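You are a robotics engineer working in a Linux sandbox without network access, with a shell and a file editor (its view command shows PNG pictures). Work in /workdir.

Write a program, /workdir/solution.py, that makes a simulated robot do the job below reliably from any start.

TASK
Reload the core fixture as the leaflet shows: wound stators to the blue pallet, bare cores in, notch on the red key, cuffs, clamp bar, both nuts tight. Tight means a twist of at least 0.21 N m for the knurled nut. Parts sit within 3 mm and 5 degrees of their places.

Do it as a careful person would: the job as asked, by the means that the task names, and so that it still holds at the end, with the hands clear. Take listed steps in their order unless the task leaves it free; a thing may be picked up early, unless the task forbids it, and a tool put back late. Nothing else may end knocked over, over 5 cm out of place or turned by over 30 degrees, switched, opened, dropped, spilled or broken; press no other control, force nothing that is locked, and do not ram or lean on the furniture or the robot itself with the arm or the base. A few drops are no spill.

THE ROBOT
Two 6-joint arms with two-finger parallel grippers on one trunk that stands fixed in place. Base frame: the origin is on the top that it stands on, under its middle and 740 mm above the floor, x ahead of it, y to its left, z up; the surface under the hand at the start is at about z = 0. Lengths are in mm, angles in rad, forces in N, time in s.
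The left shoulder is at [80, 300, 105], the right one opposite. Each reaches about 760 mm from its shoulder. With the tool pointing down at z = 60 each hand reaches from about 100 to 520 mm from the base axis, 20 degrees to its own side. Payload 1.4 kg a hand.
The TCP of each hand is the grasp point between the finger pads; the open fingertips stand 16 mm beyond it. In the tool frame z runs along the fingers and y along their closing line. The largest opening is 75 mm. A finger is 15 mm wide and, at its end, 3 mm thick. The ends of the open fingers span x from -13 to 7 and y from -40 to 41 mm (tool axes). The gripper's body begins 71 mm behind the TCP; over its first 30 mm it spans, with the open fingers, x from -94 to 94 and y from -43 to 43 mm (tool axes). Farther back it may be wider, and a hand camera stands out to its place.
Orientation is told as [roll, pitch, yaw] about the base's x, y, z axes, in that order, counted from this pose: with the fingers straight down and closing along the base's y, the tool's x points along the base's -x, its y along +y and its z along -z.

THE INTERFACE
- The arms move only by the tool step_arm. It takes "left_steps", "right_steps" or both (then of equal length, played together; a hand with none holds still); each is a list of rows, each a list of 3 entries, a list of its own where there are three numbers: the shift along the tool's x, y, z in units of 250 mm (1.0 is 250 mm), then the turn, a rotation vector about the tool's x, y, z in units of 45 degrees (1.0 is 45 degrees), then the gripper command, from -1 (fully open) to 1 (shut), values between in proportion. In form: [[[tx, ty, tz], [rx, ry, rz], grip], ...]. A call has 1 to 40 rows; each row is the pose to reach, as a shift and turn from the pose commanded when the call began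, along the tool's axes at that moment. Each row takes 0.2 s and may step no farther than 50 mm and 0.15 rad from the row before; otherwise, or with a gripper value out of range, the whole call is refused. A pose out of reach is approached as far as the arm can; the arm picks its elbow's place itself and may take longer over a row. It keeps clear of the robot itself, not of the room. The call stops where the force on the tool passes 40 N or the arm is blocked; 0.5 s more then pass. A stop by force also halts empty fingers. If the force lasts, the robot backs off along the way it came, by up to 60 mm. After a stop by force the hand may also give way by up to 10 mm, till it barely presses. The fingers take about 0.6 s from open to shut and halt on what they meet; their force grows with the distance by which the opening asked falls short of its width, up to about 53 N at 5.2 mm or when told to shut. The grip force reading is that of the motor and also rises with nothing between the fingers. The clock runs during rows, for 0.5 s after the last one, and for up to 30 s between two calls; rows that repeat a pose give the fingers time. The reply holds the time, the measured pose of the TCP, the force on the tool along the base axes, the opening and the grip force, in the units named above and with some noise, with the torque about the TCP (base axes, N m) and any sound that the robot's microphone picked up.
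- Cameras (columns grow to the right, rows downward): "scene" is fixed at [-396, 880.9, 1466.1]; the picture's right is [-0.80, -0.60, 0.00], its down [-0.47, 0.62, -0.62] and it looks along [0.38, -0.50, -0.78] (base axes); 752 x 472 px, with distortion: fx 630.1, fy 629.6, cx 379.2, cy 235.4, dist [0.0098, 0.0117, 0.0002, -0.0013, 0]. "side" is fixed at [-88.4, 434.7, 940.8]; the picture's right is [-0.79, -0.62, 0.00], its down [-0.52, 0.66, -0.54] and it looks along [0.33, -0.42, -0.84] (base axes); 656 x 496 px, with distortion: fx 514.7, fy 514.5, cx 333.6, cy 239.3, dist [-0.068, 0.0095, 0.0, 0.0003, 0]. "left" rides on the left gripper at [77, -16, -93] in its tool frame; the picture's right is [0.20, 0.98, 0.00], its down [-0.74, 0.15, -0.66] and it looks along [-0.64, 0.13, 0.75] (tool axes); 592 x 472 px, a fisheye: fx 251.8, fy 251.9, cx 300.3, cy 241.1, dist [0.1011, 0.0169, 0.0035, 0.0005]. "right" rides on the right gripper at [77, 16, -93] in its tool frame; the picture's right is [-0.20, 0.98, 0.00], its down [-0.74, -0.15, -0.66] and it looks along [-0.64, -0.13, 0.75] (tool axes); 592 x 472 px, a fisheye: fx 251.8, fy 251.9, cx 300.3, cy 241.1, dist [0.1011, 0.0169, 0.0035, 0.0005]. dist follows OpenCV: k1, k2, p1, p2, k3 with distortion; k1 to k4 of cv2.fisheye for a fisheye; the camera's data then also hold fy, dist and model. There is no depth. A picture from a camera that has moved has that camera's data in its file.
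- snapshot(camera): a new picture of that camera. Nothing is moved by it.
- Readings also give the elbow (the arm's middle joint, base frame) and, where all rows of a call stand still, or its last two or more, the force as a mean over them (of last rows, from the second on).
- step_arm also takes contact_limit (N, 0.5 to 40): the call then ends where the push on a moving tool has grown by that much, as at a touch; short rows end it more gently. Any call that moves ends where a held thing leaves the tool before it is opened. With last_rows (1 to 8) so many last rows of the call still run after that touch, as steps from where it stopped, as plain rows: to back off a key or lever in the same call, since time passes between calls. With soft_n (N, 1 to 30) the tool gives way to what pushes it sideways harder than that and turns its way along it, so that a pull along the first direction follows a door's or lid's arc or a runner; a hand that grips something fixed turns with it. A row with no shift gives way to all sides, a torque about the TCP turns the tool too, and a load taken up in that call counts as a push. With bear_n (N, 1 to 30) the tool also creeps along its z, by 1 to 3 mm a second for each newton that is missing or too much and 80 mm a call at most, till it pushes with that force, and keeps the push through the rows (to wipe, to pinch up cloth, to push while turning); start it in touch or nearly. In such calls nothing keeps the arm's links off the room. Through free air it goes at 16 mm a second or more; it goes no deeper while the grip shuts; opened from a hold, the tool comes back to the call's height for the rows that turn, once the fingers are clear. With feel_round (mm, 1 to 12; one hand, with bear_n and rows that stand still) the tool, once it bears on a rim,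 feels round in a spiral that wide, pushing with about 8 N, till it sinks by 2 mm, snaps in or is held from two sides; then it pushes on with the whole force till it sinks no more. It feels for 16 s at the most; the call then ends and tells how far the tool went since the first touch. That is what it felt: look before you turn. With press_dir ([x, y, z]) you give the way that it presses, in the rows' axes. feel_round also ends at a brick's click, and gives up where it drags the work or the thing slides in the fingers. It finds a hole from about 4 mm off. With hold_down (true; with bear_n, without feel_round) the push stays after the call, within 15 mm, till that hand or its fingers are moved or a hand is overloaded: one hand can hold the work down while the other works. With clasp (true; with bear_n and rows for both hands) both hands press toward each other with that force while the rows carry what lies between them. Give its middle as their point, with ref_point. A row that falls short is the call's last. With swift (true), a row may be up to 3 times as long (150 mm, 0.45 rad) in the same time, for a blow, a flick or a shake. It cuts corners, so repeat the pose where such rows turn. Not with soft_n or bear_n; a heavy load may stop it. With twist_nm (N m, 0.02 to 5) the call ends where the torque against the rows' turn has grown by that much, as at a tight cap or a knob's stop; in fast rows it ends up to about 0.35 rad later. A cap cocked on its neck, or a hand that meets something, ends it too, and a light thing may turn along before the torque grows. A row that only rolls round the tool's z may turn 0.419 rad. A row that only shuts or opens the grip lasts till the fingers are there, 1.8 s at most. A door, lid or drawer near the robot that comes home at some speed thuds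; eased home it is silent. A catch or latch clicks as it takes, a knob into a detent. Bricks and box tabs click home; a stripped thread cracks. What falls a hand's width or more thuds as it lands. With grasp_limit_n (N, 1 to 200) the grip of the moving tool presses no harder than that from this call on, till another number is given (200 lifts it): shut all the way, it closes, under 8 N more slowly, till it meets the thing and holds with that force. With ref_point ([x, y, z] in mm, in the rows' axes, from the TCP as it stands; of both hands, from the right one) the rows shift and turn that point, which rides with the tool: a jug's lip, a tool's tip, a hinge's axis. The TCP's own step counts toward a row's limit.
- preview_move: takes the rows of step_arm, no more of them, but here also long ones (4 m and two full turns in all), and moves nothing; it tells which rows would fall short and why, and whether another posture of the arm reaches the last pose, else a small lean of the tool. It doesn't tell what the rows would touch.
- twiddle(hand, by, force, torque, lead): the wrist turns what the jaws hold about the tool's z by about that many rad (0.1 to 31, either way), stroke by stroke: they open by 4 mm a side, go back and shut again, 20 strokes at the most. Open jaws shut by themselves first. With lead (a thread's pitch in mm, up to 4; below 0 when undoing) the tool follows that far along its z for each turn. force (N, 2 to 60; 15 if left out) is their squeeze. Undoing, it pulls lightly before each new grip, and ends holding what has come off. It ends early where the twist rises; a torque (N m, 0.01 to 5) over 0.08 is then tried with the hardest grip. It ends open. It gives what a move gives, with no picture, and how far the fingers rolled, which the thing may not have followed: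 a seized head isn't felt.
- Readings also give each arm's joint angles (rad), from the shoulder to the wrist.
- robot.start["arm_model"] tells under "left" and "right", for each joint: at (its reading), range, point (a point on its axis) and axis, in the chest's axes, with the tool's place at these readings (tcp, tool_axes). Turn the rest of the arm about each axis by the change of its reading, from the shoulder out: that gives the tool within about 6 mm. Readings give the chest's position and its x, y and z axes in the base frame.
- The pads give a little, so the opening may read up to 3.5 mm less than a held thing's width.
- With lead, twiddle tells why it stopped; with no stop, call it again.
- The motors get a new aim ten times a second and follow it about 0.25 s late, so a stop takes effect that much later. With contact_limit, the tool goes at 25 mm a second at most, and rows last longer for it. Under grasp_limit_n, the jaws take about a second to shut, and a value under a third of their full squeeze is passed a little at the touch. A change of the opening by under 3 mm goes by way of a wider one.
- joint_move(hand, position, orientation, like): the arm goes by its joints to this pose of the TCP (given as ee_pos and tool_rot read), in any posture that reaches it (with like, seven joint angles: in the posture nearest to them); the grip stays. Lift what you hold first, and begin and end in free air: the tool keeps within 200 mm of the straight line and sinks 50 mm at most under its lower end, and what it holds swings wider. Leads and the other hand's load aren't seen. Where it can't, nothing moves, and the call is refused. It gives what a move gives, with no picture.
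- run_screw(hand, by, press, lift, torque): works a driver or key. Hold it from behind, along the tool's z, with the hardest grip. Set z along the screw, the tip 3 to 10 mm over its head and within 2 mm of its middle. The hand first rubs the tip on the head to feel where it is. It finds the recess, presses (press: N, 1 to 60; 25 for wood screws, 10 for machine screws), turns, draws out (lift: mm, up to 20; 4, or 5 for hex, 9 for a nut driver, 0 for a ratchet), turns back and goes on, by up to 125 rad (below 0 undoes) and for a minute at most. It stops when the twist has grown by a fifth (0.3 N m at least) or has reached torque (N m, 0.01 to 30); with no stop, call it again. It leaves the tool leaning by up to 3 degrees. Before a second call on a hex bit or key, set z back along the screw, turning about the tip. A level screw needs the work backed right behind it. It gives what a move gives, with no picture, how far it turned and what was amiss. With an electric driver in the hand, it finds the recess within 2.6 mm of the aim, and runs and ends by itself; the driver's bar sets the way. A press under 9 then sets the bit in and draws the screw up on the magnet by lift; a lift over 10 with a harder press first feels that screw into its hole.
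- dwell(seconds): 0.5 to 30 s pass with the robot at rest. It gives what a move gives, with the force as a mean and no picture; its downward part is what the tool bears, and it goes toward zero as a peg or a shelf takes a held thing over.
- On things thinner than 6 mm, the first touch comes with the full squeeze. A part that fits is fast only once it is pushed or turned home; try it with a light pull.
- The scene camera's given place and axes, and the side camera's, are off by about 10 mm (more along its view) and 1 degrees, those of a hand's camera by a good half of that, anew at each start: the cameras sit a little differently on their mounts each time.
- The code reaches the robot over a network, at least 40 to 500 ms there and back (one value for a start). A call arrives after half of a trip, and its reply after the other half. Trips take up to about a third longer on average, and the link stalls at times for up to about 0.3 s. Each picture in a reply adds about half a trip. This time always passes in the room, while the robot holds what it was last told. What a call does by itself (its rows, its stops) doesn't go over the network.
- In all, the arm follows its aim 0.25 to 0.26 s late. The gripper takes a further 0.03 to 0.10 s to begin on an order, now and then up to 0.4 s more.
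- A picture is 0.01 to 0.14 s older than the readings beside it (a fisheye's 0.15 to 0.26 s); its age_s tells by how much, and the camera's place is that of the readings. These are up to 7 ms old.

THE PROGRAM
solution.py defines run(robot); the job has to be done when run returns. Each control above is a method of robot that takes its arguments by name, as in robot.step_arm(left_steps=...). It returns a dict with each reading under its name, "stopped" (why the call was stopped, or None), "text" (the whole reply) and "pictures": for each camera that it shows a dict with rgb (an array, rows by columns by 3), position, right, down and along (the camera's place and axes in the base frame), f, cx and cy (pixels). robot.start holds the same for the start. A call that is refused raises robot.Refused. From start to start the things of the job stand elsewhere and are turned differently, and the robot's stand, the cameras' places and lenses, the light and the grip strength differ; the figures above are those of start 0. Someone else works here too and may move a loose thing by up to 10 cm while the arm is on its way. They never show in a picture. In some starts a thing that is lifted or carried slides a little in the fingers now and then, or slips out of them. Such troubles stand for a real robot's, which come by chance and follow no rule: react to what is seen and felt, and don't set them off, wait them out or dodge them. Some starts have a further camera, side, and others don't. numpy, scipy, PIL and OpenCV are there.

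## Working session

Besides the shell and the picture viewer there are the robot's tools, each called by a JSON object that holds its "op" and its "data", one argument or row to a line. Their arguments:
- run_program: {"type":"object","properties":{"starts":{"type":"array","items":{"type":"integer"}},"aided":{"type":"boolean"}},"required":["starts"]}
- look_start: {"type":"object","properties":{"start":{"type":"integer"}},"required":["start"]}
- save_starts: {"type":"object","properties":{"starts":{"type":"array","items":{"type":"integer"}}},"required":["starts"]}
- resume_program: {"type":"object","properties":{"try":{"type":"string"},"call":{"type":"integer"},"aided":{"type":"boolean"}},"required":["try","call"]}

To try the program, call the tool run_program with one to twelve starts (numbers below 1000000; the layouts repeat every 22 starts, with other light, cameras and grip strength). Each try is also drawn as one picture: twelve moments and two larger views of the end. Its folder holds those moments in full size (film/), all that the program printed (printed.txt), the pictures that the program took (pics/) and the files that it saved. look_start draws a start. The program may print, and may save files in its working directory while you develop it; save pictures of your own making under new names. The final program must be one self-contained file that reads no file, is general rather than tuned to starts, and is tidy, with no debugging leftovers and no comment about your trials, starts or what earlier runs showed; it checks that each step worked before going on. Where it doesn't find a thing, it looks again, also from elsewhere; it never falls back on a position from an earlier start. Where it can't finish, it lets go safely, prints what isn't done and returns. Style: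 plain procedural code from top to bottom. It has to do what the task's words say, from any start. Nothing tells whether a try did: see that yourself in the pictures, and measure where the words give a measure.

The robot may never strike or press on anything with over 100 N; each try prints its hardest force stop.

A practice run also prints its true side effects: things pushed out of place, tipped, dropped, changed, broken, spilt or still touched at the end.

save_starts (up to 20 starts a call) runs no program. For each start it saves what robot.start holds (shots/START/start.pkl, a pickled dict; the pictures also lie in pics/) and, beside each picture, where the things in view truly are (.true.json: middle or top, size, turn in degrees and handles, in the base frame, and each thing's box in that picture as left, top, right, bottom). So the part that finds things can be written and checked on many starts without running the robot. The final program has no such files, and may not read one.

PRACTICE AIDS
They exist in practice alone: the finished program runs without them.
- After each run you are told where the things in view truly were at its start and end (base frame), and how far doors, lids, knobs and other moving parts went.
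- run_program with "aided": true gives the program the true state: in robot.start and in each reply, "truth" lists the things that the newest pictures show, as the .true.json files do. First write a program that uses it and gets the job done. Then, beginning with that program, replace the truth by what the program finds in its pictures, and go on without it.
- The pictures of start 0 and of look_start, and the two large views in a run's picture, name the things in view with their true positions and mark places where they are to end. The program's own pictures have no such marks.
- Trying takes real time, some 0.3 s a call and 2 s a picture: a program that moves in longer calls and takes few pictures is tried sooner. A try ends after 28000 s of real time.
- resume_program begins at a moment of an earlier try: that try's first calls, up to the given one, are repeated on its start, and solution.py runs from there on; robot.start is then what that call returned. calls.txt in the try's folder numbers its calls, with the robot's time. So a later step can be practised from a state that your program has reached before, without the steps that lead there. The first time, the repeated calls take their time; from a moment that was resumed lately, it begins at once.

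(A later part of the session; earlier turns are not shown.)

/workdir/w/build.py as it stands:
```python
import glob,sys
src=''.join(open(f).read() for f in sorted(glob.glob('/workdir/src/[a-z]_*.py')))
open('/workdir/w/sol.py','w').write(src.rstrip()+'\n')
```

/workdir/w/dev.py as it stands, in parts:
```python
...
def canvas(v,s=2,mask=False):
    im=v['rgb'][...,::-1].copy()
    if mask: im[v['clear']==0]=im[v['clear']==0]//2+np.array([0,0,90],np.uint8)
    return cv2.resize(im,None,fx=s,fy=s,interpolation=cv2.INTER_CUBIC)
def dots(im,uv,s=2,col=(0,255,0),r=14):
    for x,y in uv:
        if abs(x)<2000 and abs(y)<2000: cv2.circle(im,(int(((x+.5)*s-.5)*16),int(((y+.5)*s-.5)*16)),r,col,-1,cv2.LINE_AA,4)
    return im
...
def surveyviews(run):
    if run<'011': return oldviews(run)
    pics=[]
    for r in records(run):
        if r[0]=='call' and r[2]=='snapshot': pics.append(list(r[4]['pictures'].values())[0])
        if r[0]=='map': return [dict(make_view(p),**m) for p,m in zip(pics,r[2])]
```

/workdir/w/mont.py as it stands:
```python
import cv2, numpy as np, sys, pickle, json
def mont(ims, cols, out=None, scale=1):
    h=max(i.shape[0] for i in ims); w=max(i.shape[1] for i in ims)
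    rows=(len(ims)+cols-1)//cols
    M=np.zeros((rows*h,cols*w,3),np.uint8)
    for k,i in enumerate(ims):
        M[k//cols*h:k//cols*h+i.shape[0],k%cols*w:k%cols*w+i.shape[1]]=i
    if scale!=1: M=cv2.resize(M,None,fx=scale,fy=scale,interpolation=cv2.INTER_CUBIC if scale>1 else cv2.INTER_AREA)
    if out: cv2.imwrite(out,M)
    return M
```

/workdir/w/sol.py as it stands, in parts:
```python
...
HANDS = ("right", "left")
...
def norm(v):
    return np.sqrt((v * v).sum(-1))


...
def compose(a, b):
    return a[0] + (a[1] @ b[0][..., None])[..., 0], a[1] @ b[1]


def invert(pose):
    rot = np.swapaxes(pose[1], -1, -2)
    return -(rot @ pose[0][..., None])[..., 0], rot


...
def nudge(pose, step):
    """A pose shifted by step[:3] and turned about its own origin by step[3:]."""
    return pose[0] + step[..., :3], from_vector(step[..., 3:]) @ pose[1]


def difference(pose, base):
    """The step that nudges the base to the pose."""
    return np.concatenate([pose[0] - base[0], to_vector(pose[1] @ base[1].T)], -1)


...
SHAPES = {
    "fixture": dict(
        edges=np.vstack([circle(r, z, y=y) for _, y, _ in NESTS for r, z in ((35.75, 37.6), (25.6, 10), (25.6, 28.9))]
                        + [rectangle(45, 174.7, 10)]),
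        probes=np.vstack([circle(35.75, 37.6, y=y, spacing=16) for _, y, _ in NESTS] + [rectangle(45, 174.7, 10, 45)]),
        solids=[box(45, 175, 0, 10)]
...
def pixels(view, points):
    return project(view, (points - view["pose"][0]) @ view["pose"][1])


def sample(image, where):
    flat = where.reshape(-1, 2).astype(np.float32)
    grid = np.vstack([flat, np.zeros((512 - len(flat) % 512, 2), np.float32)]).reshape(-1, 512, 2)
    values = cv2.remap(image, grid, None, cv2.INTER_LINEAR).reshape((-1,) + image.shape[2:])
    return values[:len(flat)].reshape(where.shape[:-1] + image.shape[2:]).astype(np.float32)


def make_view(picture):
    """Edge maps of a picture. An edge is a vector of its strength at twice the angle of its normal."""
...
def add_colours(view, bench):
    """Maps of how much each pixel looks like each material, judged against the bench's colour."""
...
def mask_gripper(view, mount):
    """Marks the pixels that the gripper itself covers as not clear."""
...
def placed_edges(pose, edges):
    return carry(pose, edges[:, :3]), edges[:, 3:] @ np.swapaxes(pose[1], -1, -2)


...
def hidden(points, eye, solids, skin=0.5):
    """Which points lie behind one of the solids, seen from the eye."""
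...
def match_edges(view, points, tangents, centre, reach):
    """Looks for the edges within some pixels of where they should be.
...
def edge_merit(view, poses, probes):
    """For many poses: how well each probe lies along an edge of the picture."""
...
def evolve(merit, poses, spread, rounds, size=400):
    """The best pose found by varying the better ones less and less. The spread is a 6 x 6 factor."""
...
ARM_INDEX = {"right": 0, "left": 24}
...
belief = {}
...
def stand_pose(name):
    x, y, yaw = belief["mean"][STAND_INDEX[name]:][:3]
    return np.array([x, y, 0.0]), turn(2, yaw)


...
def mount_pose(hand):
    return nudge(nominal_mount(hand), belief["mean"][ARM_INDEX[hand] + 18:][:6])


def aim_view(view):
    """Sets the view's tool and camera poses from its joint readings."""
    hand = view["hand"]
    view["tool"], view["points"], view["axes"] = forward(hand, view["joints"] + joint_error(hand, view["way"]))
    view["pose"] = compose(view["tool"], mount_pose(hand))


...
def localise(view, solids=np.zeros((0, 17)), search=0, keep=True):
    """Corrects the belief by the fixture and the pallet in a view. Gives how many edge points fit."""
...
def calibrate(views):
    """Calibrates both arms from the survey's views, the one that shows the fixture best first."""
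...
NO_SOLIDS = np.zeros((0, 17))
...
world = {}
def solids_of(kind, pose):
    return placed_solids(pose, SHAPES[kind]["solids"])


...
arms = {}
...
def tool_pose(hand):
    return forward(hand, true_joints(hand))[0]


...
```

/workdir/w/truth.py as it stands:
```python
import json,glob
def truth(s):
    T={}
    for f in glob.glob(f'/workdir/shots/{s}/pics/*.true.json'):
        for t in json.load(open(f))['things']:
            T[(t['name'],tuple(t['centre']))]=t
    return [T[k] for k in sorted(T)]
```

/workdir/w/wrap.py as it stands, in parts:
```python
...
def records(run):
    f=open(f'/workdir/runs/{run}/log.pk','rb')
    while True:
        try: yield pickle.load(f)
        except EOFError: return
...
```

View /workdir/w/a.png

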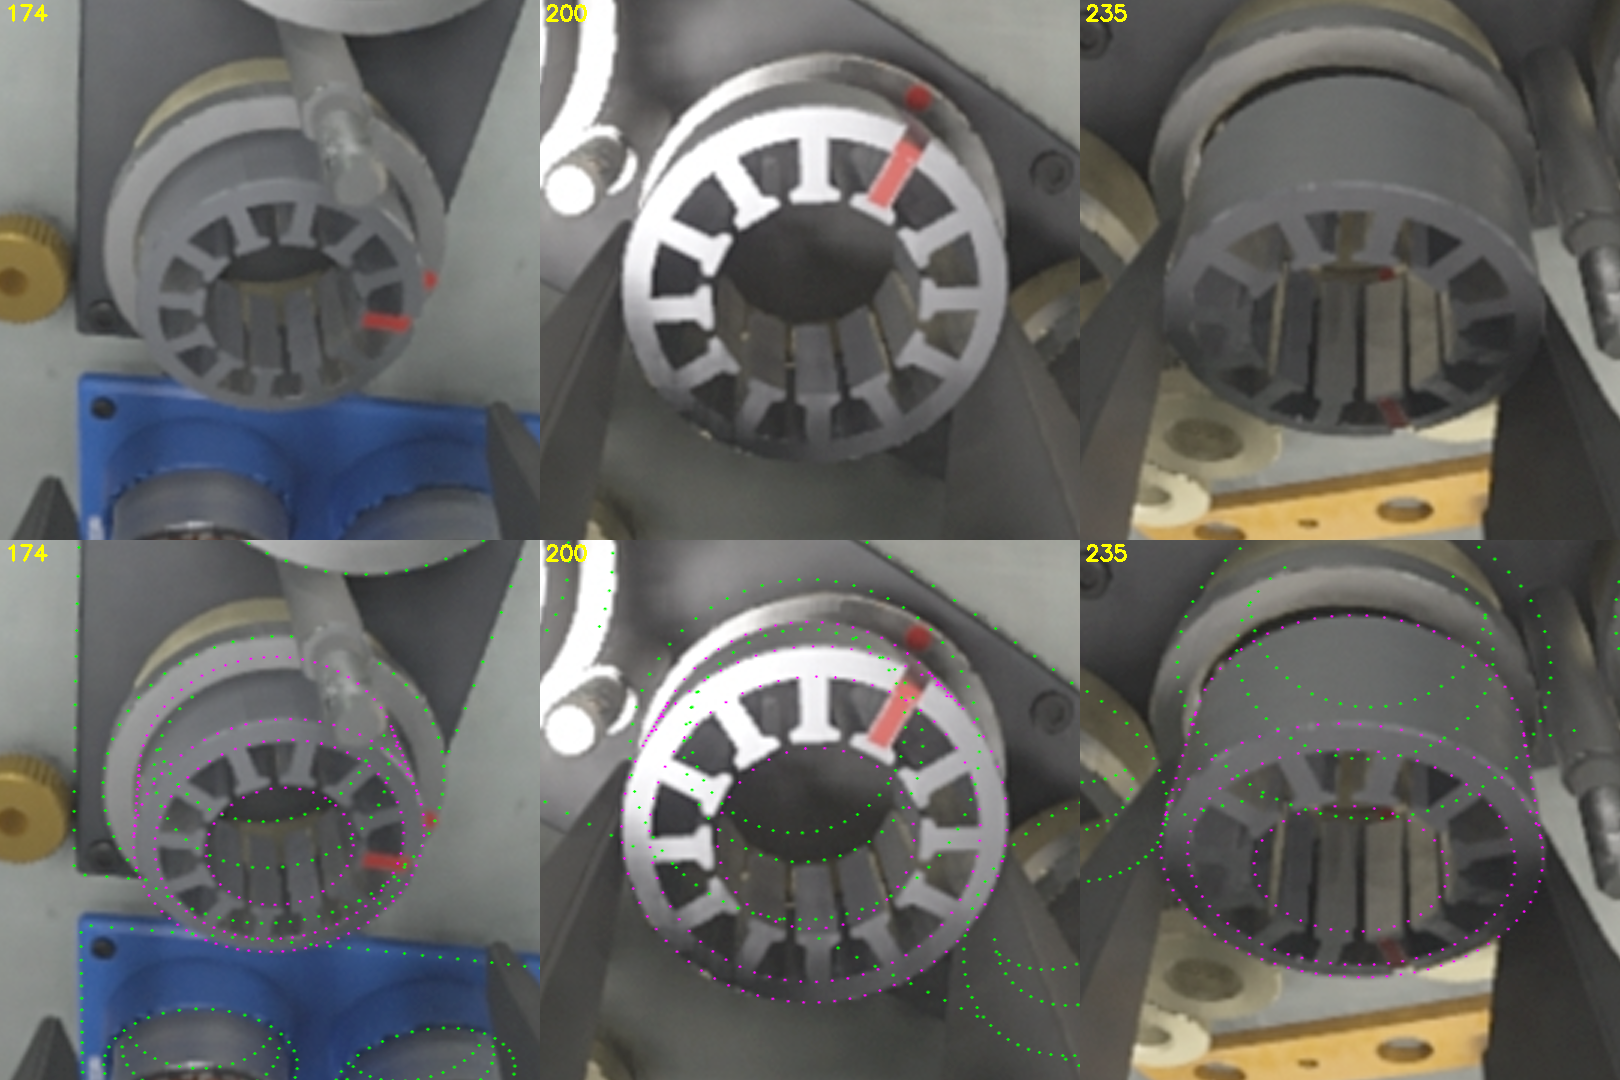

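```bash
cd /workdir/w; cat dev.py; cat t24.py
```

```text
import build, pickle, time, sys
import numpy as np, cv2
import sol
from sol import *
from mont import mont
from truth import truth
cv2.setNumThreads(1)
np.set_printoptions(precision=2,suppress=True,linewidth=170)
def oldviews(run):
    L=pickle.load(open(f'/workdir/runs/{run}/log.pkl','rb')); o=[]
    for d in L:
        if d['kind']=='snap' and d['h'] in SIDE:
            h=d['h']; v=make_view(d['pictures'][h]); q=np.delete(np.array(d[h+'_joint angles']),2)
            v.update(hand=h,joints=q,way=np.clip((inverse(h,d['cmd'][h])-q)/0.004,-1,1),width=d[h+'_gripper_width']); o.append(v)
    return o
def canvas(v,s=2,mask=False):
    im=v['rgb'][...,::-1].copy()
    if mask: im[v['clear']==0]=im[v['clear']==0]//2+np.array([0,0,90],np.uint8)
    return cv2.resize(im,None,fx=s,fy=s,interpolation=cv2.INTER_CUBIC)
def dots(im,uv,s=2,col=(0,255,0),r=14):
    for x,y in uv:
        if abs(x)<2000 and abs(y)<2000: cv2.circle(im,(int(((x+.5)*s-.5)*16),int(((y+.5)*s-.5)*16)),r,col,-1,cv2.LINE_AA,4)
    return im
def drawstands(v,s=2,mask=False):
    im=canvas(v,s,mask)
    for n in belief['stands']:
        P,T=placed_edges(stand_pose(n),SHAPES[n]['edges']); k=~hidden(P,v['pose'][0],placed_solids(stand_pose(n),SHAPES[n]['solids'])); dots(im,pixels(v,P[k]),s)
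    return im
def rzmap(V,poses,r0,r1,z0,z1,st=0.25,n=24,dmax=260,S=14,free=False):
    r,z=np.meshgrid(np.arange(r0,r1,st),np.arange(z1,z0,-st)); A=np.zeros(r.shape); N=np.zeros(r.shape)
    for v,pose in (zip(V,poses) if free else [(v,p) for v in V for p in poses]):
        if norm(v['pose'][0]-pose[0])>dmax: continue
        for a in np.arange(n)*2*np.pi/n:
            e=pose[1]@[np.cos(a),np.sin(a),0]; P=pose[0]+r[...,None]*e+z[...,None]*pose[1][:,2]; c=P[len(P)//2,P.shape[1]//2]
            u=pixels(v,P); ok=sample(v['clear'],u)
            if not ok.any(): continue
            t=pixels(v,c+cross(pose[1][:,2],e))-pixels(v,c); E=sample(v['edge'],u)/64
            s=np.maximum(2*E@across(t)-norm(E),0); A+=s/(s+8)*ok; N+=ok
    A/=N+1; A=(A-A.min())/(A.max()-A.min()+1e-9)
    im=cv2.applyColorMap((cv2.resize(A,None,fx=S*st,fy=S*st,interpolation=cv2.INTER_CUBIC).clip(0,1)*255).astype(np.uint8),cv2.COLORMAP_TURBO)
    for zz in range(int(np.ceil(z0/2))*2,int(z1),2):
        y=int((z1-zz+st/2)*S); cv2.putText(im,str(zz),(0,y+4),0,0.4,(255,255,255),1)
        for rr in range(int(np.ceil(r0/2))*2,int(r1),2): cv2.circle(im,(int((rr-r0+st/2)*S),y),1,(255,255,255),-1)
    for rr in range(int(np.ceil(r0/2))*2,int(r1),2): cv2.putText(im,str(rr),(int((rr-r0+st/2)*S)-7,10),0,0.4,(255,255,255),1)
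    return im
def fitxy(V,edges,c,yaw=0,free=(0,1),sched=(6,5,4,3,2,1.5,1,1),dmax=330):
    pose=(np.array(c,float),turn(2,yaw)); free=list(free)
    for reach in sched:
        H=np.eye(6)*1e-3;b=np.zeros(6);n=g=0
        for v in V:
            if norm(v['pose'][0]-pose[0])>dmax: continue
            a,p,s,h=match_edges(v,*placed_edges(pose,edges),pose[0],reach); H+=a;b+=p;n+=s;g+=h
        x=np.zeros(6); x[free]=np.linalg.solve(H[np.ix_(free,free)],b[free]); pose=nudge(pose,x)
    return pose,g/max(n,1)
def cal005(run):
    V=oldviews(run); reset_belief()
    for h in HANDS:
        own=[v for v in V if v['hand']==h]; fit_mount(h,[v for v in own if v['width']>70])
        for v in own: mask_gripper(v,mount_pose(h))
        hits=[localise(v,search=12000,keep=False) for v in own[:5]]; localise(own[int(np.argmax(hits))],search=12000)
        for v in own: localise(v,search=1000)
    return [v for v in V if localise(v)]
def bundle(sets,model,g0,sched=(3,3,2,2,1.5,1.5,1,1,1),vs=(1.5,0.005),anchor=True,dmax=330):
    """sets: list of dict(V, pose, F, free); model(g)->(edges, solids). Fits g, poses, views."""
    names=list(g0); g=np.array([g0[k] for k in names],float); G0=g.copy(); n=len(g)
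    for reach in sched:
        E,S=model(dict(zip(names,g))); dE=[(model(dict(zip(names,g+e*1e-3)))[0][:,:3]-E[:,:3])/1e-3 for e in np.eye(n)]; dE=np.array(dE)
        N=n+6*len(sets); H=np.eye(N)*0.02; b=np.zeros(N); b[:n]=0.02*(G0-g); keep=[]; hit=np.zeros(len(E)); cnt=np.zeros(len(E))
        for i,s in enumerate(sets):
            pose=s['pose']; idx=np.r_[np.arange(n),n+6*i+np.arange(6)]
            for j in range(6):
                if j not in s['free']: H[n+6*i+j,n+6*i+j]+=1e12
            for v in s['V']:
                if norm(v['pose'][0]-pose[0])>dmax: continue
                v.setdefault('dv',np.zeros(6)); P,T=placed_edges(pose,E); cover=placed_solids(pose,S)
                k=(sample(v['clear'],pixels(v,P))>0)&~hidden(P,v['pose'][0],cover)
                if k.sum()<10: continue
                P,T=P[k],T[k]; u=pixels(v,P); slope=(pixels(v,P[:,None]+.25*np.eye(3))-u[:,None])*4; al=(slope*T[...,None]).sum(1); nr=unit(al[:,::-1]*[1,-1])
                st=np.arange(-int(5*reach)-1,int(5*reach)+2)*.5; e=sample(v['edge'],u[:,None]+st[:,None]*nr[:,None])/64; sg=np.maximum(2*(e*across(al)[:,None]).sum(-1)-norm(e),0)
                a,c,d=sg[:,:-2],sg[:,1:-1],sg[:,2:]; me=(c>=a)*(c>d)*c/(c+5)*np.exp(-.5*(st[1:-1]/reach)**2); be=np.arange(len(P)),me.argmax(1); a,c,d=a[be],c[be],d[be]
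                tr=(me[be]>0)*c**2/(c**2+9); off=np.where(tr>0,st[1:-1][be[1]]+.25*(a-d)/np.minimum(a-2*c+d,-1e-6),0); w=tr/(1+(2*off/reach)**2)/reach**2
                hit[k]+=tr*np.exp(-off**2/2); cnt[k]+=1
                gain=(slope*nr[:,None]).sum(-1); Jo=np.hstack([gain,cross(P-pose[0],gain)]); Jg=((dE[:,k]@pose[1].T)*gain).sum(-1).T; J=np.hstack([Jg,Jo]); Jc=-Jo
                pr=np.diag(1/np.array([vs[0]]*3+[vs[1]]*3)**2); Hc=(Jc.T*w)@Jc+pr; bc=(Jc.T*w)@off-pr@v['dv']
                if anchor and s.get('F') is not None:
                    Pf,Tf=placed_edges(s['F'],SHAPES['fixture']['edges']); kf=~hidden(Pf,v['pose'][0],placed_solids(s['F'],SHAPES['fixture']['solids'])); a1,b1,_,_=match_edges(v,Pf[kf],Tf[kf],pose[0],min(reach,1.5)); Hc=Hc+a1; bc=bc-b1
                C=(Jc.T*w)@J; H[np.ix_(idx,idx)]+=(J.T*w)@J-C.T@np.linalg.solve(Hc,C); b[idx]+=(J.T*w)@off-C.T@np.linalg.solve(Hc,bc); keep.append((v,Hc,bc,C,idx,pose[0]))
        x=np.linalg.solve(H,b); g=g+x[:n]
        for i,s in enumerate(sets): s['pose']=nudge(s['pose'],x[n+6*i:n+6*i+6])
        for v,Hc,bc,C,idx,c in keep:
            d=np.linalg.solve(Hc,bc-C@x[idx]); v['dv']=v['dv']+d; v['pose']=nudge(v['pose'],lever(v['pose'][0]-c)@d)
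    sd=np.sqrt(np.diag(np.linalg.inv(H)))[:n]
    print(' '.join('%s=%.2f(%.2f)'%(k,a,b_) for k,a,b_ in zip(names,g,sd)),'hit %.2f'%(hit.sum()/cnt.sum()))
    return dict(zip(names,g)),hit,cnt
def circ(r,z,x=0,y=0,n=48):
    a=np.arange(n)*2*np.pi/n; return np.stack([x+r*np.cos(a),y+r*np.sin(a),z+0*a,-np.sin(a),np.cos(a),0*a],1)
def seg(a,b,n):
    a,b=np.array(a,float),np.array(b,float); t=(np.arange(n)+.5)[:,None]/n; return np.hstack([a+(b-a)*t,np.tile(unit(b-a),(n,1))])
def rect(a,b,z,n=24,m=24): return np.vstack([seg([a,b,z],[-a,b,z],n),seg([-a,b,z],[-a,-b,z],m),seg([-a,-b,z],[a,-b,z],n),seg([a,-b,z],[a,b,z],m)])
def survey_views(run):
    V=oldviews(run); assert calibrate(V)
    for v in V: localise(v)
    for h in HANDS:
        own=[v for v in V if v['hand']==h]; bench=np.median([np.median(chroma(v['rgb'])[v['clear']>0][::9],0) for v in own],0)
        for v in own: add_colours(v,bench)
    return V
NAMES={'small wound stator':'stator','small bare core':'core','nylon cuff':'cuff','knurled nut':'nut','clamp bar':'bar'}
def align(A,B):
    """rigid map of truth points B onto found points A (lists of xy), by icp"""
    A=np.array(A)[:,:2]; B=np.array(B)[:,:2]; R=np.eye(2); t=np.zeros(2)
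    for lim in (25,15,6,4):
        D=norm((B@R.T+t)[:,None]-A[None]); k=D.min(1)<lim; a=A[D.argmin(1)[k]]; b=B[k]
        U,_,Vt=np.linalg.svd((a-a.mean(0)).T@(b-b.mean(0))); R=U@Vt; t=a.mean(0)-R@b.mean(0)
    M=np.eye(3); M[:2,:2]=R; return np.r_[t,0],M
def drawpart(im,v,kind,pose,s=2,col=(0,255,0)):
    sh=SHAPES[kind]; eye=v['pose'][0]
    if 'rings' in sh: P,_=placed_edges(facing(pose,eye)[0],outline(sh,2.5,sh['walls'][0][0]/max(norm(cross(eye-pose[0],pose[1][:,2])),40)))
    else: P,_=placed_edges(pose,sh.get('edges',sh['probes']))
    return dots(im,pixels(v,P[~hidden(P,eye,placed_solids(pose,sh['solids']))]),s,col,r=11)
prepare_shapes()
def compare(s,verbose=True):
    T=[t for t in truth(s%22) if t['name'] in NAMES]; P=world['parts']; M=align([p['pose'][0] for p in P],[t['centre'] for t in T]); out=[]; used=set()
    for t in T:
        c=carry(M,np.array([t['centre']]))[0]; k=NAMES[t['name']]; c[2]-=16*(k=='bar'); C=[p for p in P if p['kind']==k and norm(p['pose'][0]-c)<20]
        if not C: out.append('MISS %s %s'%(k,t['centre'])); continue
        p=C[0]; used.add(id(p)); e=p['pose'][0]-c; dt=np.degrees(tilt_of(p['pose']))-t['tilt']; dy=0
        if k=='core': dy=(np.degrees(heading_of(p['pose'])-heading_of(M))-t['yaw']-90+180)%360-180
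        if norm(e)>3 or abs(dt)>6 or abs(dy)>3 or p['score']<.45: out.append('%s s%.2f e%s dt%d dy%d'%(k,p['score'],e.round().astype(int).tolist(),dt,dy))
    out+=['FALSE %s %s %.2f'%(p['kind'],p['pose'][0].round(),p['score']) for p in P if id(p) not in used]
    return '; '.join(out)
def plan_picture(scale=1):
    im=np.zeros(BENCH.shape[:2]+(3,),np.uint8); im[...]=np.clip(world['room'],0,60)[...,None]*2; im[world['room']==0]=(0,0,255)
    im[nearest(BENCH+6*UP,all_solids())<2]=(0,160,0); im[nearest(BENCH+17*UP,all_solids())<0]=(0,255,255)
    return np.ascontiguousarray(im[::-1,::-1])
from wrap import records
def runviews(run,want=None):
    """views of a logged run by call number, with state and fits"""
    pics={}; V={}
    for r in records(run):
        if r[0]=='call' and r[2]=='snapshot' and (want is None or r[1] in want): pics[r[1]]=list(r[4]['pictures'].values())[0]
        if r[0]=='map': room=r[3]['world'].get('room')
        if r[0]=='look' and r[1] in pics:
            v=make_view(pics.pop(r[1])); v.update(r[3],state=r[4],fits=[],n=r[1]); belief.update(r[4]['belief']); aim_view(v); v['mount']=mount_pose(v['hand']); mask_gripper(v,v['mount']); add_colours(v,r[4]['world'][v['hand']]); V[r[1]]=v
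        if r[0]=='fit' and r[1] in V: V[r[1]]['fits'].append(r[2:])
    return V
def use(v): belief.update(v['state']['belief']); world.update(v['state']['world']); arms.update(v['state']['arms'])
def shot(v,s=3,half=100,over=True,stands=True,at=None,gain=1):
    use(v); im=drawstands(v,s) if over and stands else canvas(v,s); c=np.array([296,236.])
    for kind,pose,score,held in v['fits']:
        if held: pose=compose(v['tool'],pose)
        c=pixels(v,pose[0])
        if over: drawpart(im,v,kind,pose,s,(255,0,255))
    if at is not None: c=pixels(v,at)
    x,y=np.clip(c,half,[592-half,472-half]).astype(int); im=im[(y-half)*s:(y+half)*s,(x-half)*s:(x+half)*s].copy()
    if gain!=1: im=(255*(im/255.)**(1/gain)).astype(np.uint8)
    cv2.putText(im,str(v['n']),(5,20),0,.7,(0,255,255),2); return im
def surveyviews(run):
    if run<'011': return oldviews(run)
    pics=[]
    for r in records(run):
        if r[0]=='call' and r[2]=='snapshot': pics.append(list(r[4]['pictures'].values())[0])
        if r[0]=='map': return [dict(make_view(p),**m) for p,m in zip(pics,r[2])]
from dev import *
f=sol.find_round_parts; cand={}
def g(kind,*a):
    r=f(kind,*a); cand[kind]=r; return r
sol.find_round_parts=g
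for run in sys.argv[1:] or ['007_start%d'%s for s in (112,115,117,118,124,125,126,129)]+['012_start0','012_start21']:
    s=int(run.split('start')[1]); V=surveyviews(run); t0=time.time(); ok=map_bench(V)
    print(s,ok,'%.1fs'%(time.time()-t0),compare(s),flush=True)
    T=[t for t in truth(s%22) if t['name'] in NAMES]; M=align([p['pose'][0] for p in world['parts']],[t['centre'] for t in T]); o=''
    for k,r in cand.items():
        C=carry(M,np.array([t['centre'] for t in T if NAMES[t['name']]==k],float)); r=[(sc-doubt(p[0]),norm(C-p[0]).min()<32,p[0]) for p,sc in r if p]
        fp=max([(a,tuple(c.round().astype(int).tolist())) for a,b,c in r if not b]+[(0,0)]); o+=' %s true %.2f false %.2f %s|'%(k,min([a for a,b,c in r if b]+[9]),fp[0],fp[1] if fp[0]>.25 else '')
    print('    ',o)
    if ok: pickle.dump((belief,world),open(f'map{s}.pkl','wb'))
```

```bash
cd /workdir/w; cat > t27.py <<'E'
from dev import *
for run in sys.argv[1:]:
    V=surveyviews(run); t0=time.time(); ok=calibrate(V); print(run,ok,'%.0fs'%(time.time()-t0))
    for h in HANDS:
        i=ARM_INDEX[h]; print(h,'off',(belief['mean'][i:i+6]*1000).round(),'mount',belief['mean'][i+18:i+21].round(1),(belief['mean'][i+21:i+24]*1000).round(), [ '%d/%d(%d)'%(v['fit'][1],v['fit'][0],v['fit'][2]) for v in V if v['hand']==h and 'fit' in v])
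    print(' fixture',belief['mean'][48:51])
    # look fits in the run
    o={h:[] for h in HANDS}
    for r in records(run):
        if r[0]=='look' and r[3]['fit'][0]>100: o[r[2]].append(r[3]['fit'][1]/r[3]['fit'][0])
    for h in HANDS: print('  ',h,' '.join('%d'%(100*x) for x in o[h][:60]))
E
python t27.py 015_start131 015_start101 015_start110 015_start100 015_start134
```

```text
015_start131 True 4s
right off [-12. -11.  16.  20. -20.  41.] mount [-1.2 -8.  12.4] [-1.  6.  4.] ['351/450(1)', '370/471(10)', '536/621(1)', '385/514(4)']
left off [  7. -18.  13.   7.  10.  56.] mount [-9.8  3.1 11. ] [-3.  1. -6.] ['60/168(4)', '310/382(12)', '402/539(1)', '129/280(9)']
 fixture [ 241.9 -179.4   -0. ]
   right 70 31 47 51 52 59 48 50 45 65 64 40 50 52 50 51 41 34 43 62 53 65 36 51 63 28 69 68 72 49 72 73 71 76 76 76 70 74 73 73 75 62 69 64 77 59 70 74 67 73 74 60 70 71 59 71 72 61 72 72
   left 36 30 31 34 11 18 16 21 25 27 28 23 21 29 28 22 20 28 28 23 29 29 27 25 23 29 25 28 28 49 29 24 27 26 28 30 26 29 31 27 26 19 29 25 27 24 24 24 27 26 29 27 28 28 29 28 26 26 30 28
015_start101 True 4s
right off [-27.  -0.   4.  -3. -12.  36.] mount [-6.8 -2.2  8. ] [ 0.  7. -7.] ['412/558(14)', '479/606(15)', '523/642(1)', '358/483(1)']
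left off [  6.  -0.   2. -48.   0.  10.] mount [-1.5  3.7  3.3] [ 4. -2. -2.] ['300/376(9)', '492/606(2)', '457/582(19)', '281/372(4)']
 fixture [253.4 -81.9  -0. ]
   right 29 48 59 54 34 70 36 30 33 36 27 42 47 42 68 70 72 69 77 77 60 71 72 62 70 74 66 74 75 64 53 70 73 42 65 71 68 53 67 71 73 44 61 74 75 73 54 34 46 46 55 59 62 63 66 54 63 64 62 60
   left 21 33 33 37 29 17 16 20 16 35 38 20 20 15 16 30 38 19 19 17 28 31 37 20 18 27 18 35 40 17 16 13 15 30 40 13 18 27 18 32 30 17 18 25 28 30 39 15 19 15 26 36 34 20 19 14 27 30 38 17
015_start110 True 3s
right off [  7.  -3.   7.  20.  -2. -19.] mount [-0.3 -5.9  4.3] [ 1.  9. -4.] ['446/567(5)', '478/578(7)', '575/658(0)', '394/492(2)']
left off [-17.  -3.  15.  35. -34. -72.] mount [-3.7  4.2  2.5] [-5.  6.  5.] ['279/357(6)', '461/613(7)', '454/595(6)', '229/327(3)']
 fixture [239.  -78.9   0. ]
   right 74 64 67 41 53 58 75 61 64 56 41 65 71 69 74 79 80 78 76 72 75 78 67 68 70 76 76 87 71 80 44 65 70 44 62 53 67 65 65
   left 65 51 57 42 59 45 75 75 60 59 60
015_start100 True 3s
right off [ 41.   1.  -2. -11.  50.  28.] mount [-0.5  2.4  6.3] [-8.  5. -1.] ['415/572(10)', '453/605(10)', '509/651(3)', '302/440(2)']
left off [-49.  -6.  22.  51. -52.  -8.] mount [3.  5.2 4.7] [-10.   2.   1.] ['281/382(3)', '498/619(8)', '458/590(9)', '206/351(1)']
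 fixture [243.7 -78.1   0. ]
   right 71 52 52 67 37 39 49 41 51 48 49 67 26 32 32 45 37 34 48 72 69 47 64 69 65 66 71 76 72 70 60 63 68 58 73 75 56 76 25 63 62 74 21 54 46 46 65 32 55 45 54 51 56 48 55 49 56 49
   left 61 43 56 63 63 68 60 62 55 50 60 64 36 52 34 34 24 43 56 65 43 57 62 37 59 70 32 61 68 37 61 69 34 62 69 43 62 69
015_start134 True 4s
right off [-10.   5.   5.  54. -14. -20.] mount [  2.8   1.6 -12.7] [-14.   3.  -1.] ['347/549(3)', '417/596(4)', '450/656(3)', '229/358(5)']
left off [ 29.   7.   2.  18.  24. -32.] mount [-4.   4.3 -0.1] [-2. -3. -4.] ['216/330(4)', '386/596(4)', '397/596(2)', '176/287(8)']
 fixture [234.8 -81.5  -0. ]
   right 70 47 54 47 31 48 32 52 48 60 64 58 46 45 49 69 29 59 76 31 73 66 71 72 66 69 69 59 69 74 74 67 70 73 67 67 67 68 65 65 53 60 70 71 71 70 59 63 71 69 70 70 61 62 69 70 71 72 61 62
   left 52 38 36 56 22 61 24 26 40 20 18 15 18 59 23 54 70 35 56 21 22 58 59 63 59 44
```

```bash
cd /workdir/w; cat ed.py; cat > rp.py <<'E'
"""replay of the looks of a run with the present localise"""
from dev import *
import copy
def looks(run,last=400):
    pics={}
    for r in records(run):
        if r[0]=='call' and r[2]=='snapshot' and r[1]>40: pics[r[1]]=list(r[4]['pictures'].values())[0]
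        if r[0]=='map': belief.update(r[3]['belief']); world.update(r[3]['world']); arms.update(r[3]['arms'])
        if r[0]=='look':
            if r[1]>last: return
            v=make_view(pics.pop(r[1])); v.update({k:r[3][k] for k in('hand','joints','way','width')},n=r[1],old=r[3]['fit'],oldtool=r[3]['tool'],state=r[4]); world.update(r[4]['world']); arms.update(r[4]['arms'])
            h=v['hand']; mask_gripper(v,mount_pose(h)); add_colours(v,world[h]); arm=arms[h]
            held=solids_of(arm['part']['kind'],compose(tool_pose(h),arm['hold'])) if arm['part'] else NO_SOLIDS
            v['cover']=np.vstack([held]+[solids_of(p['kind'],p['pose']) for p in world['parts'] if not p['hand']]); v['held']=arm['part'] and arm['part']['kind']
            yield v
if __name__=='__main__':
    for run in sys.argv[1:]:
        o={h:[] for h in HANDS}; t=0; n=0
        for v in looks(run,330):
            aim_view(v); pre=v['tool']; t0=time.time(); ok=localise(v,v['cover']); t+=time.time()-t0; n+=1
            if v['fit'][0]>80: o[v['hand']].append('%d:%d>%d%s(%.0f)'%(v['n'],100*v['old'][1]/max(v['old'][0],1),100*v['fit'][1]/v['fit'][0],'' if ok else '!',norm(v['tool'][0]-pre[0])))
        print(run,'%.2fs'%(t/n))
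        for h in HANDS: print('  ',h,' '.join(o[h]))
E
cat > t28.py <<'E'
from rp import *
N=[int(a) for a in sys.argv[2:]]; ims=[]
for v in looks(sys.argv[1],max(N)):
    localise(v,v['cover'])
    if v['n'] in N:
        im=canvas(v,1.5)
        cover=np.vstack([v['cover']]+[solids_of(n,stand_pose(n)) for n in belief['stands']])
        for n in belief['stands']:
            P,T=placed_edges(stand_pose(n),SHAPES[n]['edges']); k=~hidden(P,v['pose'][0],cover)&(sample(v['clear'],pixels(v,P))>0); dots(im,pixels(v,P[k]),1.5)
        cv2.putText(im,'%d %s'%(v['n'],np.round(v['fit'])),(5,20),0,.7,(0,255,255),2); ims.append(im)
mont(ims,2,'a.png')
E
python t28.py 015_start131 193 200 209 235
```

```text
def sub(p,a,b,n=1):
    p='/workdir/src/'+p if '/' not in p else p
    s=open(p).read(); assert s.count(a)>=1,(p,a); open(p,'w').write(s.replace(a,b) if n==0 else s.replace(a,b,n))
def between(p,a,b,new):
    p='/workdir/src/'+p if '/' not in p else p
    s=open(p).read(); i=s.index(a); j=s.index(b,i) if b else len(s); open(p,'w').write(s[:i]+new+s[j:])
```

View /workdir/w/a.png

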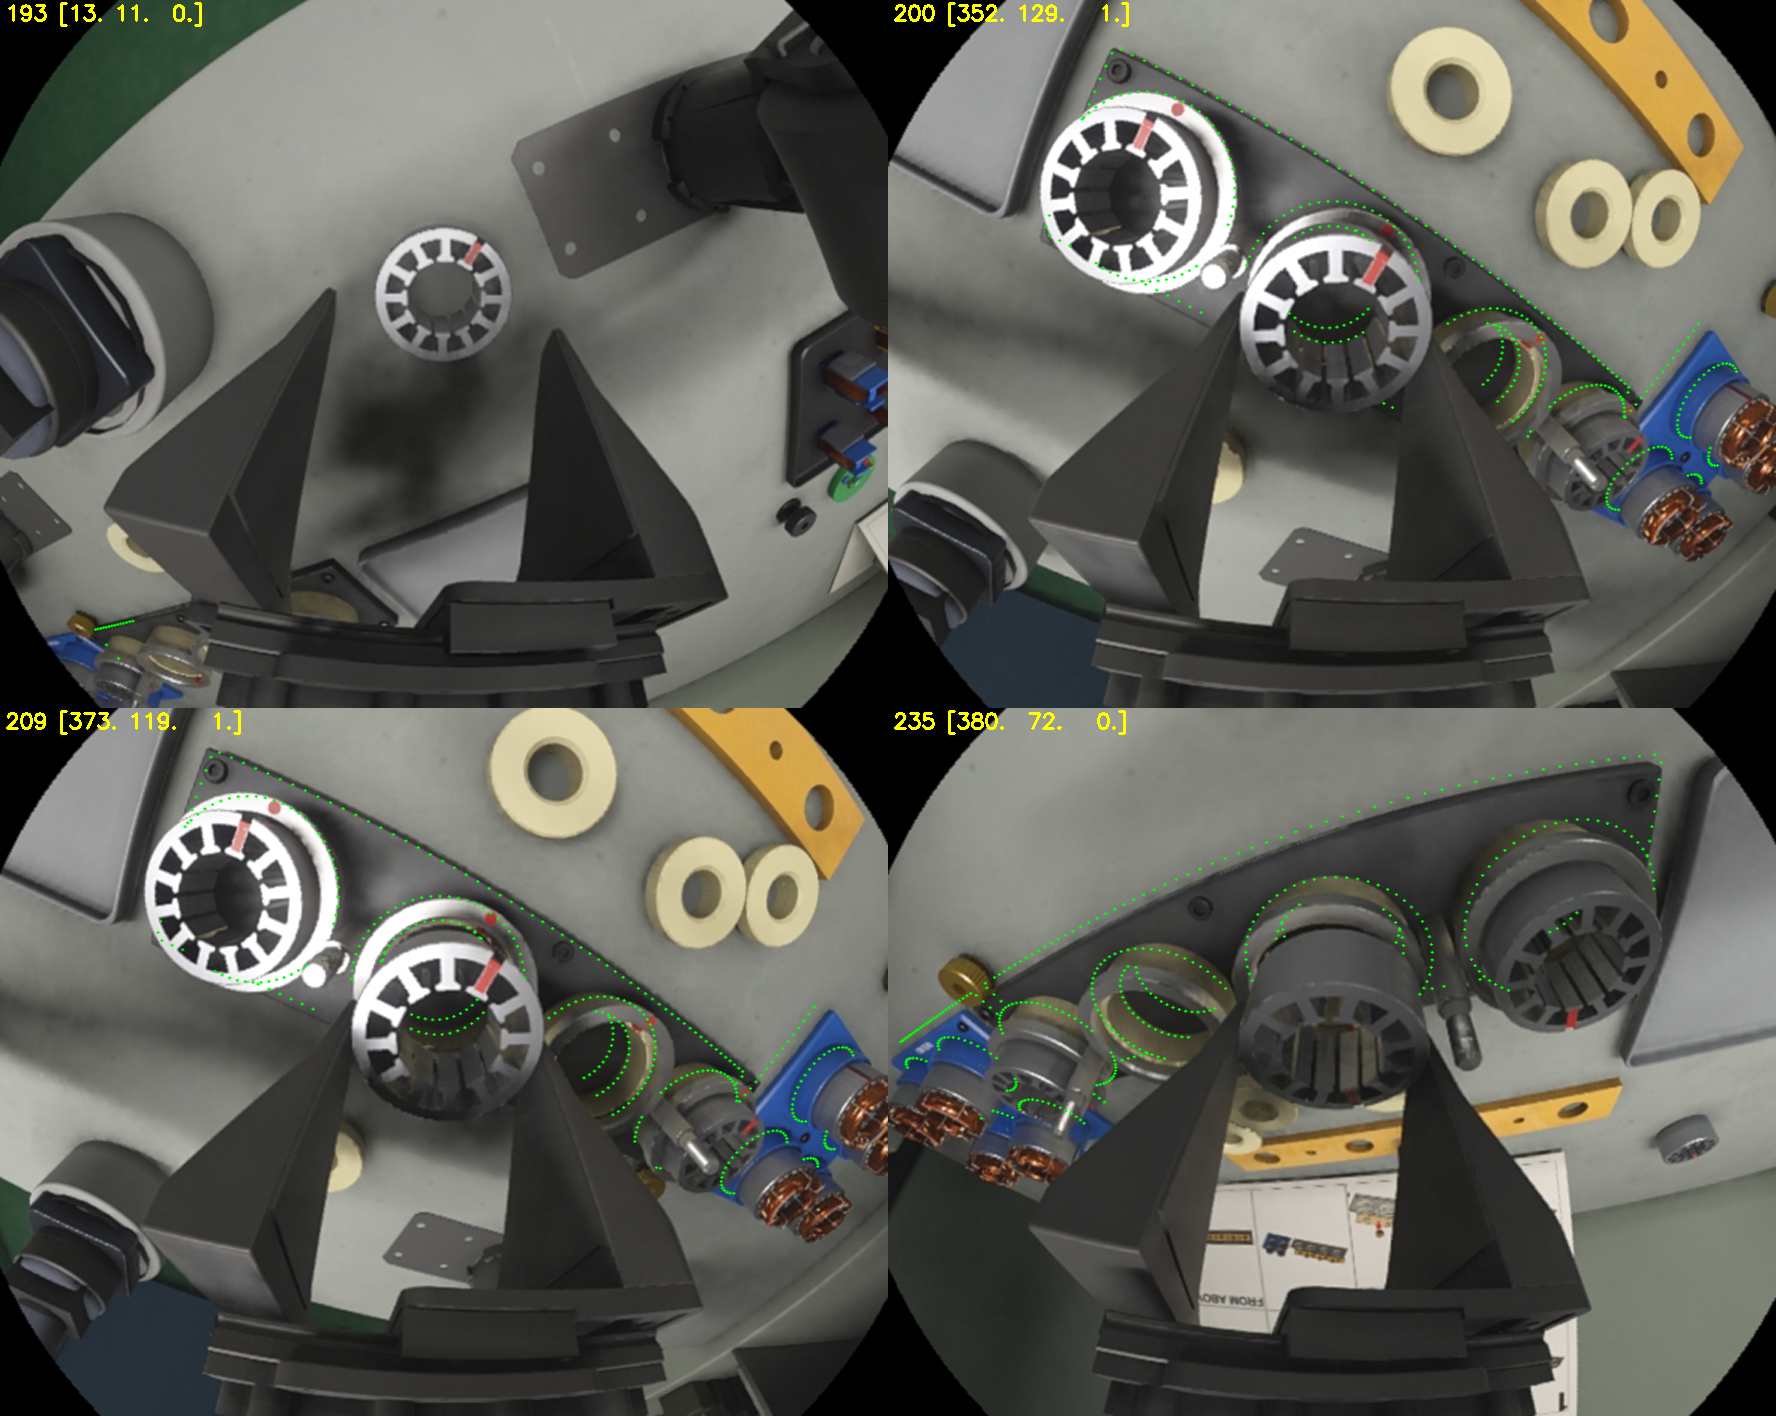

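```bash
cd /workdir/w; cat > t29.py <<'E'
from rp import *
def scene(v,key):
    cover=np.vstack([v['cover']]+[solids_of(n,stand_pose(n)) for n in belief['stands']]); o=[]
    for n in belief['stands']:
        P,T=placed_edges(stand_pose(n),SHAPES[n][key]); k=sample(v['clear'],pixels(v,P))>0; k[k]=~hidden(P[k],v['pose'][0],cover); o.append(np.hstack([P[k],T[k]]))
    return np.vstack(o)
def refine(v,pose0,start,c):
    v['pose']=start; pr=np.diag(1/np.array([8,8,8,.04,.04,.04])**2); x=difference(compose(start,compose(invert(pose0),(c,np.eye(3)))),(c,np.eye(3)))
    for reach in (3,2,1.5,1,1):
        E=scene(v,'edges'); H,b,n,h=match_edges(v,E[:,:3],E[:,3:],c,reach); x=x+np.linalg.solve(H+pr,-b-pr@x)
        v['pose']=compose(nudge((c,np.eye(3)),x),compose(invert((c,np.eye(3))),pose0))
    return x,H,n,h
def solve(v):
    aim_view(v); pose0=v['pose']; c=v['tool'][0]-30*UP; E=scene(v,'edges')
    if len(E)<120: return None
    pr=E[::max(1,len(E)//150)].copy(); pr[:,:3]-=c; best=[refine(v,pose0,pose0,c)]
    for seed,sc in ((0,.5),(1,1),(2,1)):
        v['pose']=pose0; st=np.random.default_rng(seed).normal(size=(2500,6))*np.array([6,6,5,.02,.02,.02])*sc
        p,_=evolve(lambda poses:edge_merit(v,poses,pr).sum(1),nudge((c,np.eye(3)),st),np.diag([2,2,2,.01,.01,.01]),5,200)
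        best.append(refine(v,pose0,compose((c,np.eye(3)),compose(invert(p),pose0)),c))
    x,H,n,h=max(best,key=lambda b:b[3]); v['pose']=pose0
    return dict(n=v['n'],hand=v['hand'],joints=v['joints'],way=v['way'],held=v['held'],c=c,x=x,H=H,seen=n,hits=h,all=[b[3] for b in best],cam=compose(nudge((c,np.eye(3)),x),compose(invert((c,np.eye(3))),pose0)))
for run in sys.argv[1:]:
    R=[]
    for v in looks(run,420):
        r=solve(v)
        if r: R.append(r)
    b=copy.deepcopy(belief)
    V=surveyviews(run); calibrate(V); belief.update(b); S=[]
    for k,v in enumerate(V):
        v.update(cover=NO_SOLIDS,n=k,held=None); r=solve(v)
        if r: S.append(r)
    pickle.dump((b,S,R),open(f'cam_{run}.pkl','wb'))
    for h in HANDS:
        print(run,h,'survey',' '.join('%d%s'%(100*r['hits']/r['seen'],r['x'][:3].round().astype(int).tolist()) for r in S if r['hand']==h).replace(', ',','))
        print('    ',' '.join('%d%s'%(100*r['hits']/r['seen'],r['x'][:3].round().astype(int).tolist()) for r in [r for r in R if r['hand']==h][:24]).replace(', ',','))
E
(python t29.py 015_start131 015_start101 015_start110 > o1.txt &  python t29.py 015_start100 015_start134 014_start0 > o2.txt; wait); cat o1.txt o2.txt
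```

```text
015_start131 right survey 61[1,-2,6] 70[1,-1,3] 72[-1,0,0] 79[-2,0,-1] 86[-2,0,-3] 70[-4,-1,-1] 59[0,-2,1] 58[0,-3,2]
     72[0,-1,-4] 63[3,-6,-2] 63[2,-4,-1] 63[4,-5,-2] 63[2,-4,-1] 68[4,-6,-1] 59[2,-6,0] 56[3,-5,0] 59[2,-6,1] 68[0,-2,0] 68[1,-3,0] 59[4,-2,0] 62[4,-1,1] 49[0,-1,0] 60[3,-1,0] 59[4,-1,0] 58[3,-3,1] 42[0,0,4] 46[0,0,1] 64[-2,-2,-7] 62[4,-1,-1] 69[2,-1,-1] 63[2,-1,-1] 59[3,-1,2]
015_start131 left survey 81[4,3,1] 81[1,1,0] 66[-1,0,0] 80[2,0,-3]
     68[1,2,-11] 65[-1,3,-11] 65[0,2,-12] 65[0,2,-11] 25[-5,1,-7] 52[-2,3,-11] 53[-2,3,-11] 53[-1,4,-11] 51[0,4,-11] 62[-1,4,-10] 61[-1,3,-10] 63[-1,4,-10] 62[1,5,-10] 56[-2,5,-10] 57[-1,4,-10] 55[1,5,-10] 58[2,5,-11] 57[-1,5,-11] 60[-1,4,-10] 55[1,5,-10] 56[-1,5,-10] 58[-1,4,-10] 63[-1,4,-10] 62[-1,4,-10]
015_start101 right survey 67[2,1,2] 67[3,0,1] 68[-1,0,2] 78[-1,-1,-1] 79[-1,-2,-4] 63[-1,-1,0] 59[2,0,0] 73[0,0,2]
     77[2,-6,-5] 81[0,-3,-4] 75[0,-4,-3] 64[1,0,1] 67[3,2,1] 70[1,-1,-1] 55[1,2,0] 60[2,3,-2] 62[3,1,1] 54[2,0,1] 57[2,3,-1] 66[0,-3,-4] 58[0,2,3] 59[2,2,2] 73[0,2,1] 71[-1,-1,0] 74[0,-1,0]
015_start101 left survey 67[3,-2,2] 81[2,1,-1] 79[-1,-1,1] 71[-2,-1,-1] 76[2,-1,-3] 72[3,-2,3]
     72[-5,-1,-6] 77[-3,0,-7] 75[-2,0,-8] 76[-2,0,-8] 52[-1,-4,-1] 66[-5,3,-11] 64[-3,3,-11] 69[-3,4,-11] 68[-3,4,-11] 44[-5,-1,-6] 47[-12,-9,-1] 67[-5,3,-11] 73[-4,3,-11] 65[-5,5,-11] 70[-3,4,-11] 45[-11,6,-6] 52[-1,-3,-1] 71[-5,4,-11] 68[-3,3,-10] 69[-4,4,-11] 65[-2,4,-11] 44[-9,-3,2] 51[1,-4,-1] 66[-5,3,-11]
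015_start110 right survey 69[1,-2,0] 74[1,-2,-1] 71[1,0,-1] 81[-2,0,-2] 83[-2,0,-3] 69[-1,0,-2] 63[-1,-1,-2] 71[0,-2,1]
     75[-1,0,-2] 66[0,-1,1] 67[0,0,-2] 73[1,-3,-3] 62[0,-2,-1] 67[1,-2,-2] 75[-3,-1,-2] 64[0,-1,-1] 65[0,-1,-3] 72[2,-3,-3] 63[1,-3,-1] 71[2,-2,-3] 74[1,-3,-5] 79[1,-4,-4] 82[0,-3,-6] 79[-2,-3,-2] 77[-1,1,-1] 76[0,0,-2] 73[-1,-1,-5] 78[0,-3,-2] 80[0,-2,-4] 72[-2,-2,-2] 70[-2,-1,-4] 68[0,-2,-5]
015_start110 left survey 66[-1,-1,-3] 79[0,2,-3] 72[1,0,0] 66[-1,-1,-1] 72[0,1,-5]
     67[-1,0,3] 60[1,1,-2] 61[0,1,-1] 62[1,2,-4] 67[2,1,-3] 74[0,0,-5] 77[1,-1,-5] 81[0,-1,0] 59[1,4,0] 64[0,0,-1] 62[1,1,0]
015_start100 right survey 59[2,-2,7] 64[1,-2,4] 66[-1,0,2] 71[-1,0,-1] 72[-2,0,-4] 56[-3,0,1] 57[3,-2,0] 65[0,-6,0]
     71[0,-1,-2] 56[0,-1,0] 53[0,0,0] 68[-2,-2,-5] 63[0,-6,-2] 64[0,-5,-3] 64[0,-6,-2] 64[1,-5,-2] 66[0,-5,-1] 66[0,-4,-1] 68[1,-4,-1] 71[0,-3,-2] 69[0,-5,-9] 55[2,-6,-3] 59[1,-6,-2] 52[0,0,-2] 50[2,0,4] 63[-2,-5,-7] 71[0,-2,0] 69[-1,-1,-1] 59[-1,-3,-5] 65[0,-1,-1] 69[-1,-1,-2] 66[-1,-2,-2]
015_start100 left survey 63[2,-2,1] 66[1,0,2] 74[1,2,-3] 79[-1,1,-1] 72[-1,0,-1] 69[1,0,-1] 63[2,0,-1]
     62[-3,-5,-2] 70[0,2,-4] 71[-1,1,-4] 66[0,1,-2] 63[-1,0,-2] 67[-2,1,-1] 62[0,0,-1] 63[-1,0,-2] 56[2,2,0] 61[0,0,-2] 61[-1,0,-2] 68[-1,1,-5] 59[-2,0,-4] 55[-1,2,-5] 46[1,2,-5] 47[-1,-1,-2] 42[0,3,-2] 54[-1,0,-3] 57[-4,-1,1] 67[0,1,-1] 56[1,-2,-3] 59[-1,0,-2] 62[-1,0,1] 55[1,-1,-6]
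015_start134 right survey 55[1,1,3] 57[1,-1,1] 62[-1,1,1] 71[1,0,-1] 65[0,1,-2] 57[-1,1,0] 52[2,2,1] 57[-2,0,1]
     70[0,2,-2] 54[2,-1,0] 55[4,0,0] 53[0,0,-8] 49[0,0,-8] 48[-1,0,-5] 66[1,-1,0] 61[2,0,0] 61[2,-2,-1] 68[1,-2,-1] 67[1,-2,-1] 63[3,-4,-2] 49[0,2,-2] 50[1,2,2] 54[2,4,4] 72[-1,-1,-4] 60[1,-3,-7] 65[1,-2,-5] 75[1,1,-1] 71[3,-1,0] 73[2,1,0] 69[0,1,-2] 76[1,1,-3] 73[1,2,-2]
015_start134 left survey 62[-2,-2,1] 66[-2,2,-2] 65[1,0,1] 61[-1,-1,-1] 64[-3,4,-5]
     63[1,3,2] 59[4,5,3] 75[3,-2,-1] 60[-1,-2,-1] 62[2,0,2] 68[1,-2,-4] 67[5,-1,-1] 70[5,-2,0] 52[-1,4,15] 56[4,2,-2] 53[8,1,-1] 58[8,3,-2] 55[6,2,-1] 75[3,0,-2] 73[8,0,-1] 72[6,0,-1] 78[5,-2,1] 61[3,1,0] 58[2,0,0] 58[6,1,1] 59[6,2,1] 59[3,0,0] 65[4,2,-1] 65[5,0,0]Traceback (most recent call last):
  File "/workdir/w/t29.py", line 29, in <module>
    V=surveyviews(run); calibrate(V); belief.update(b); S=[]
                        ~~~~~~~~~^^^
  File "/workdir/w/sol.py", line 547, in calibrate
    own = [view for view in views if view["hand"] == hand]
                            ^^^^^
TypeError: 'NoneType' object is not iterable
```

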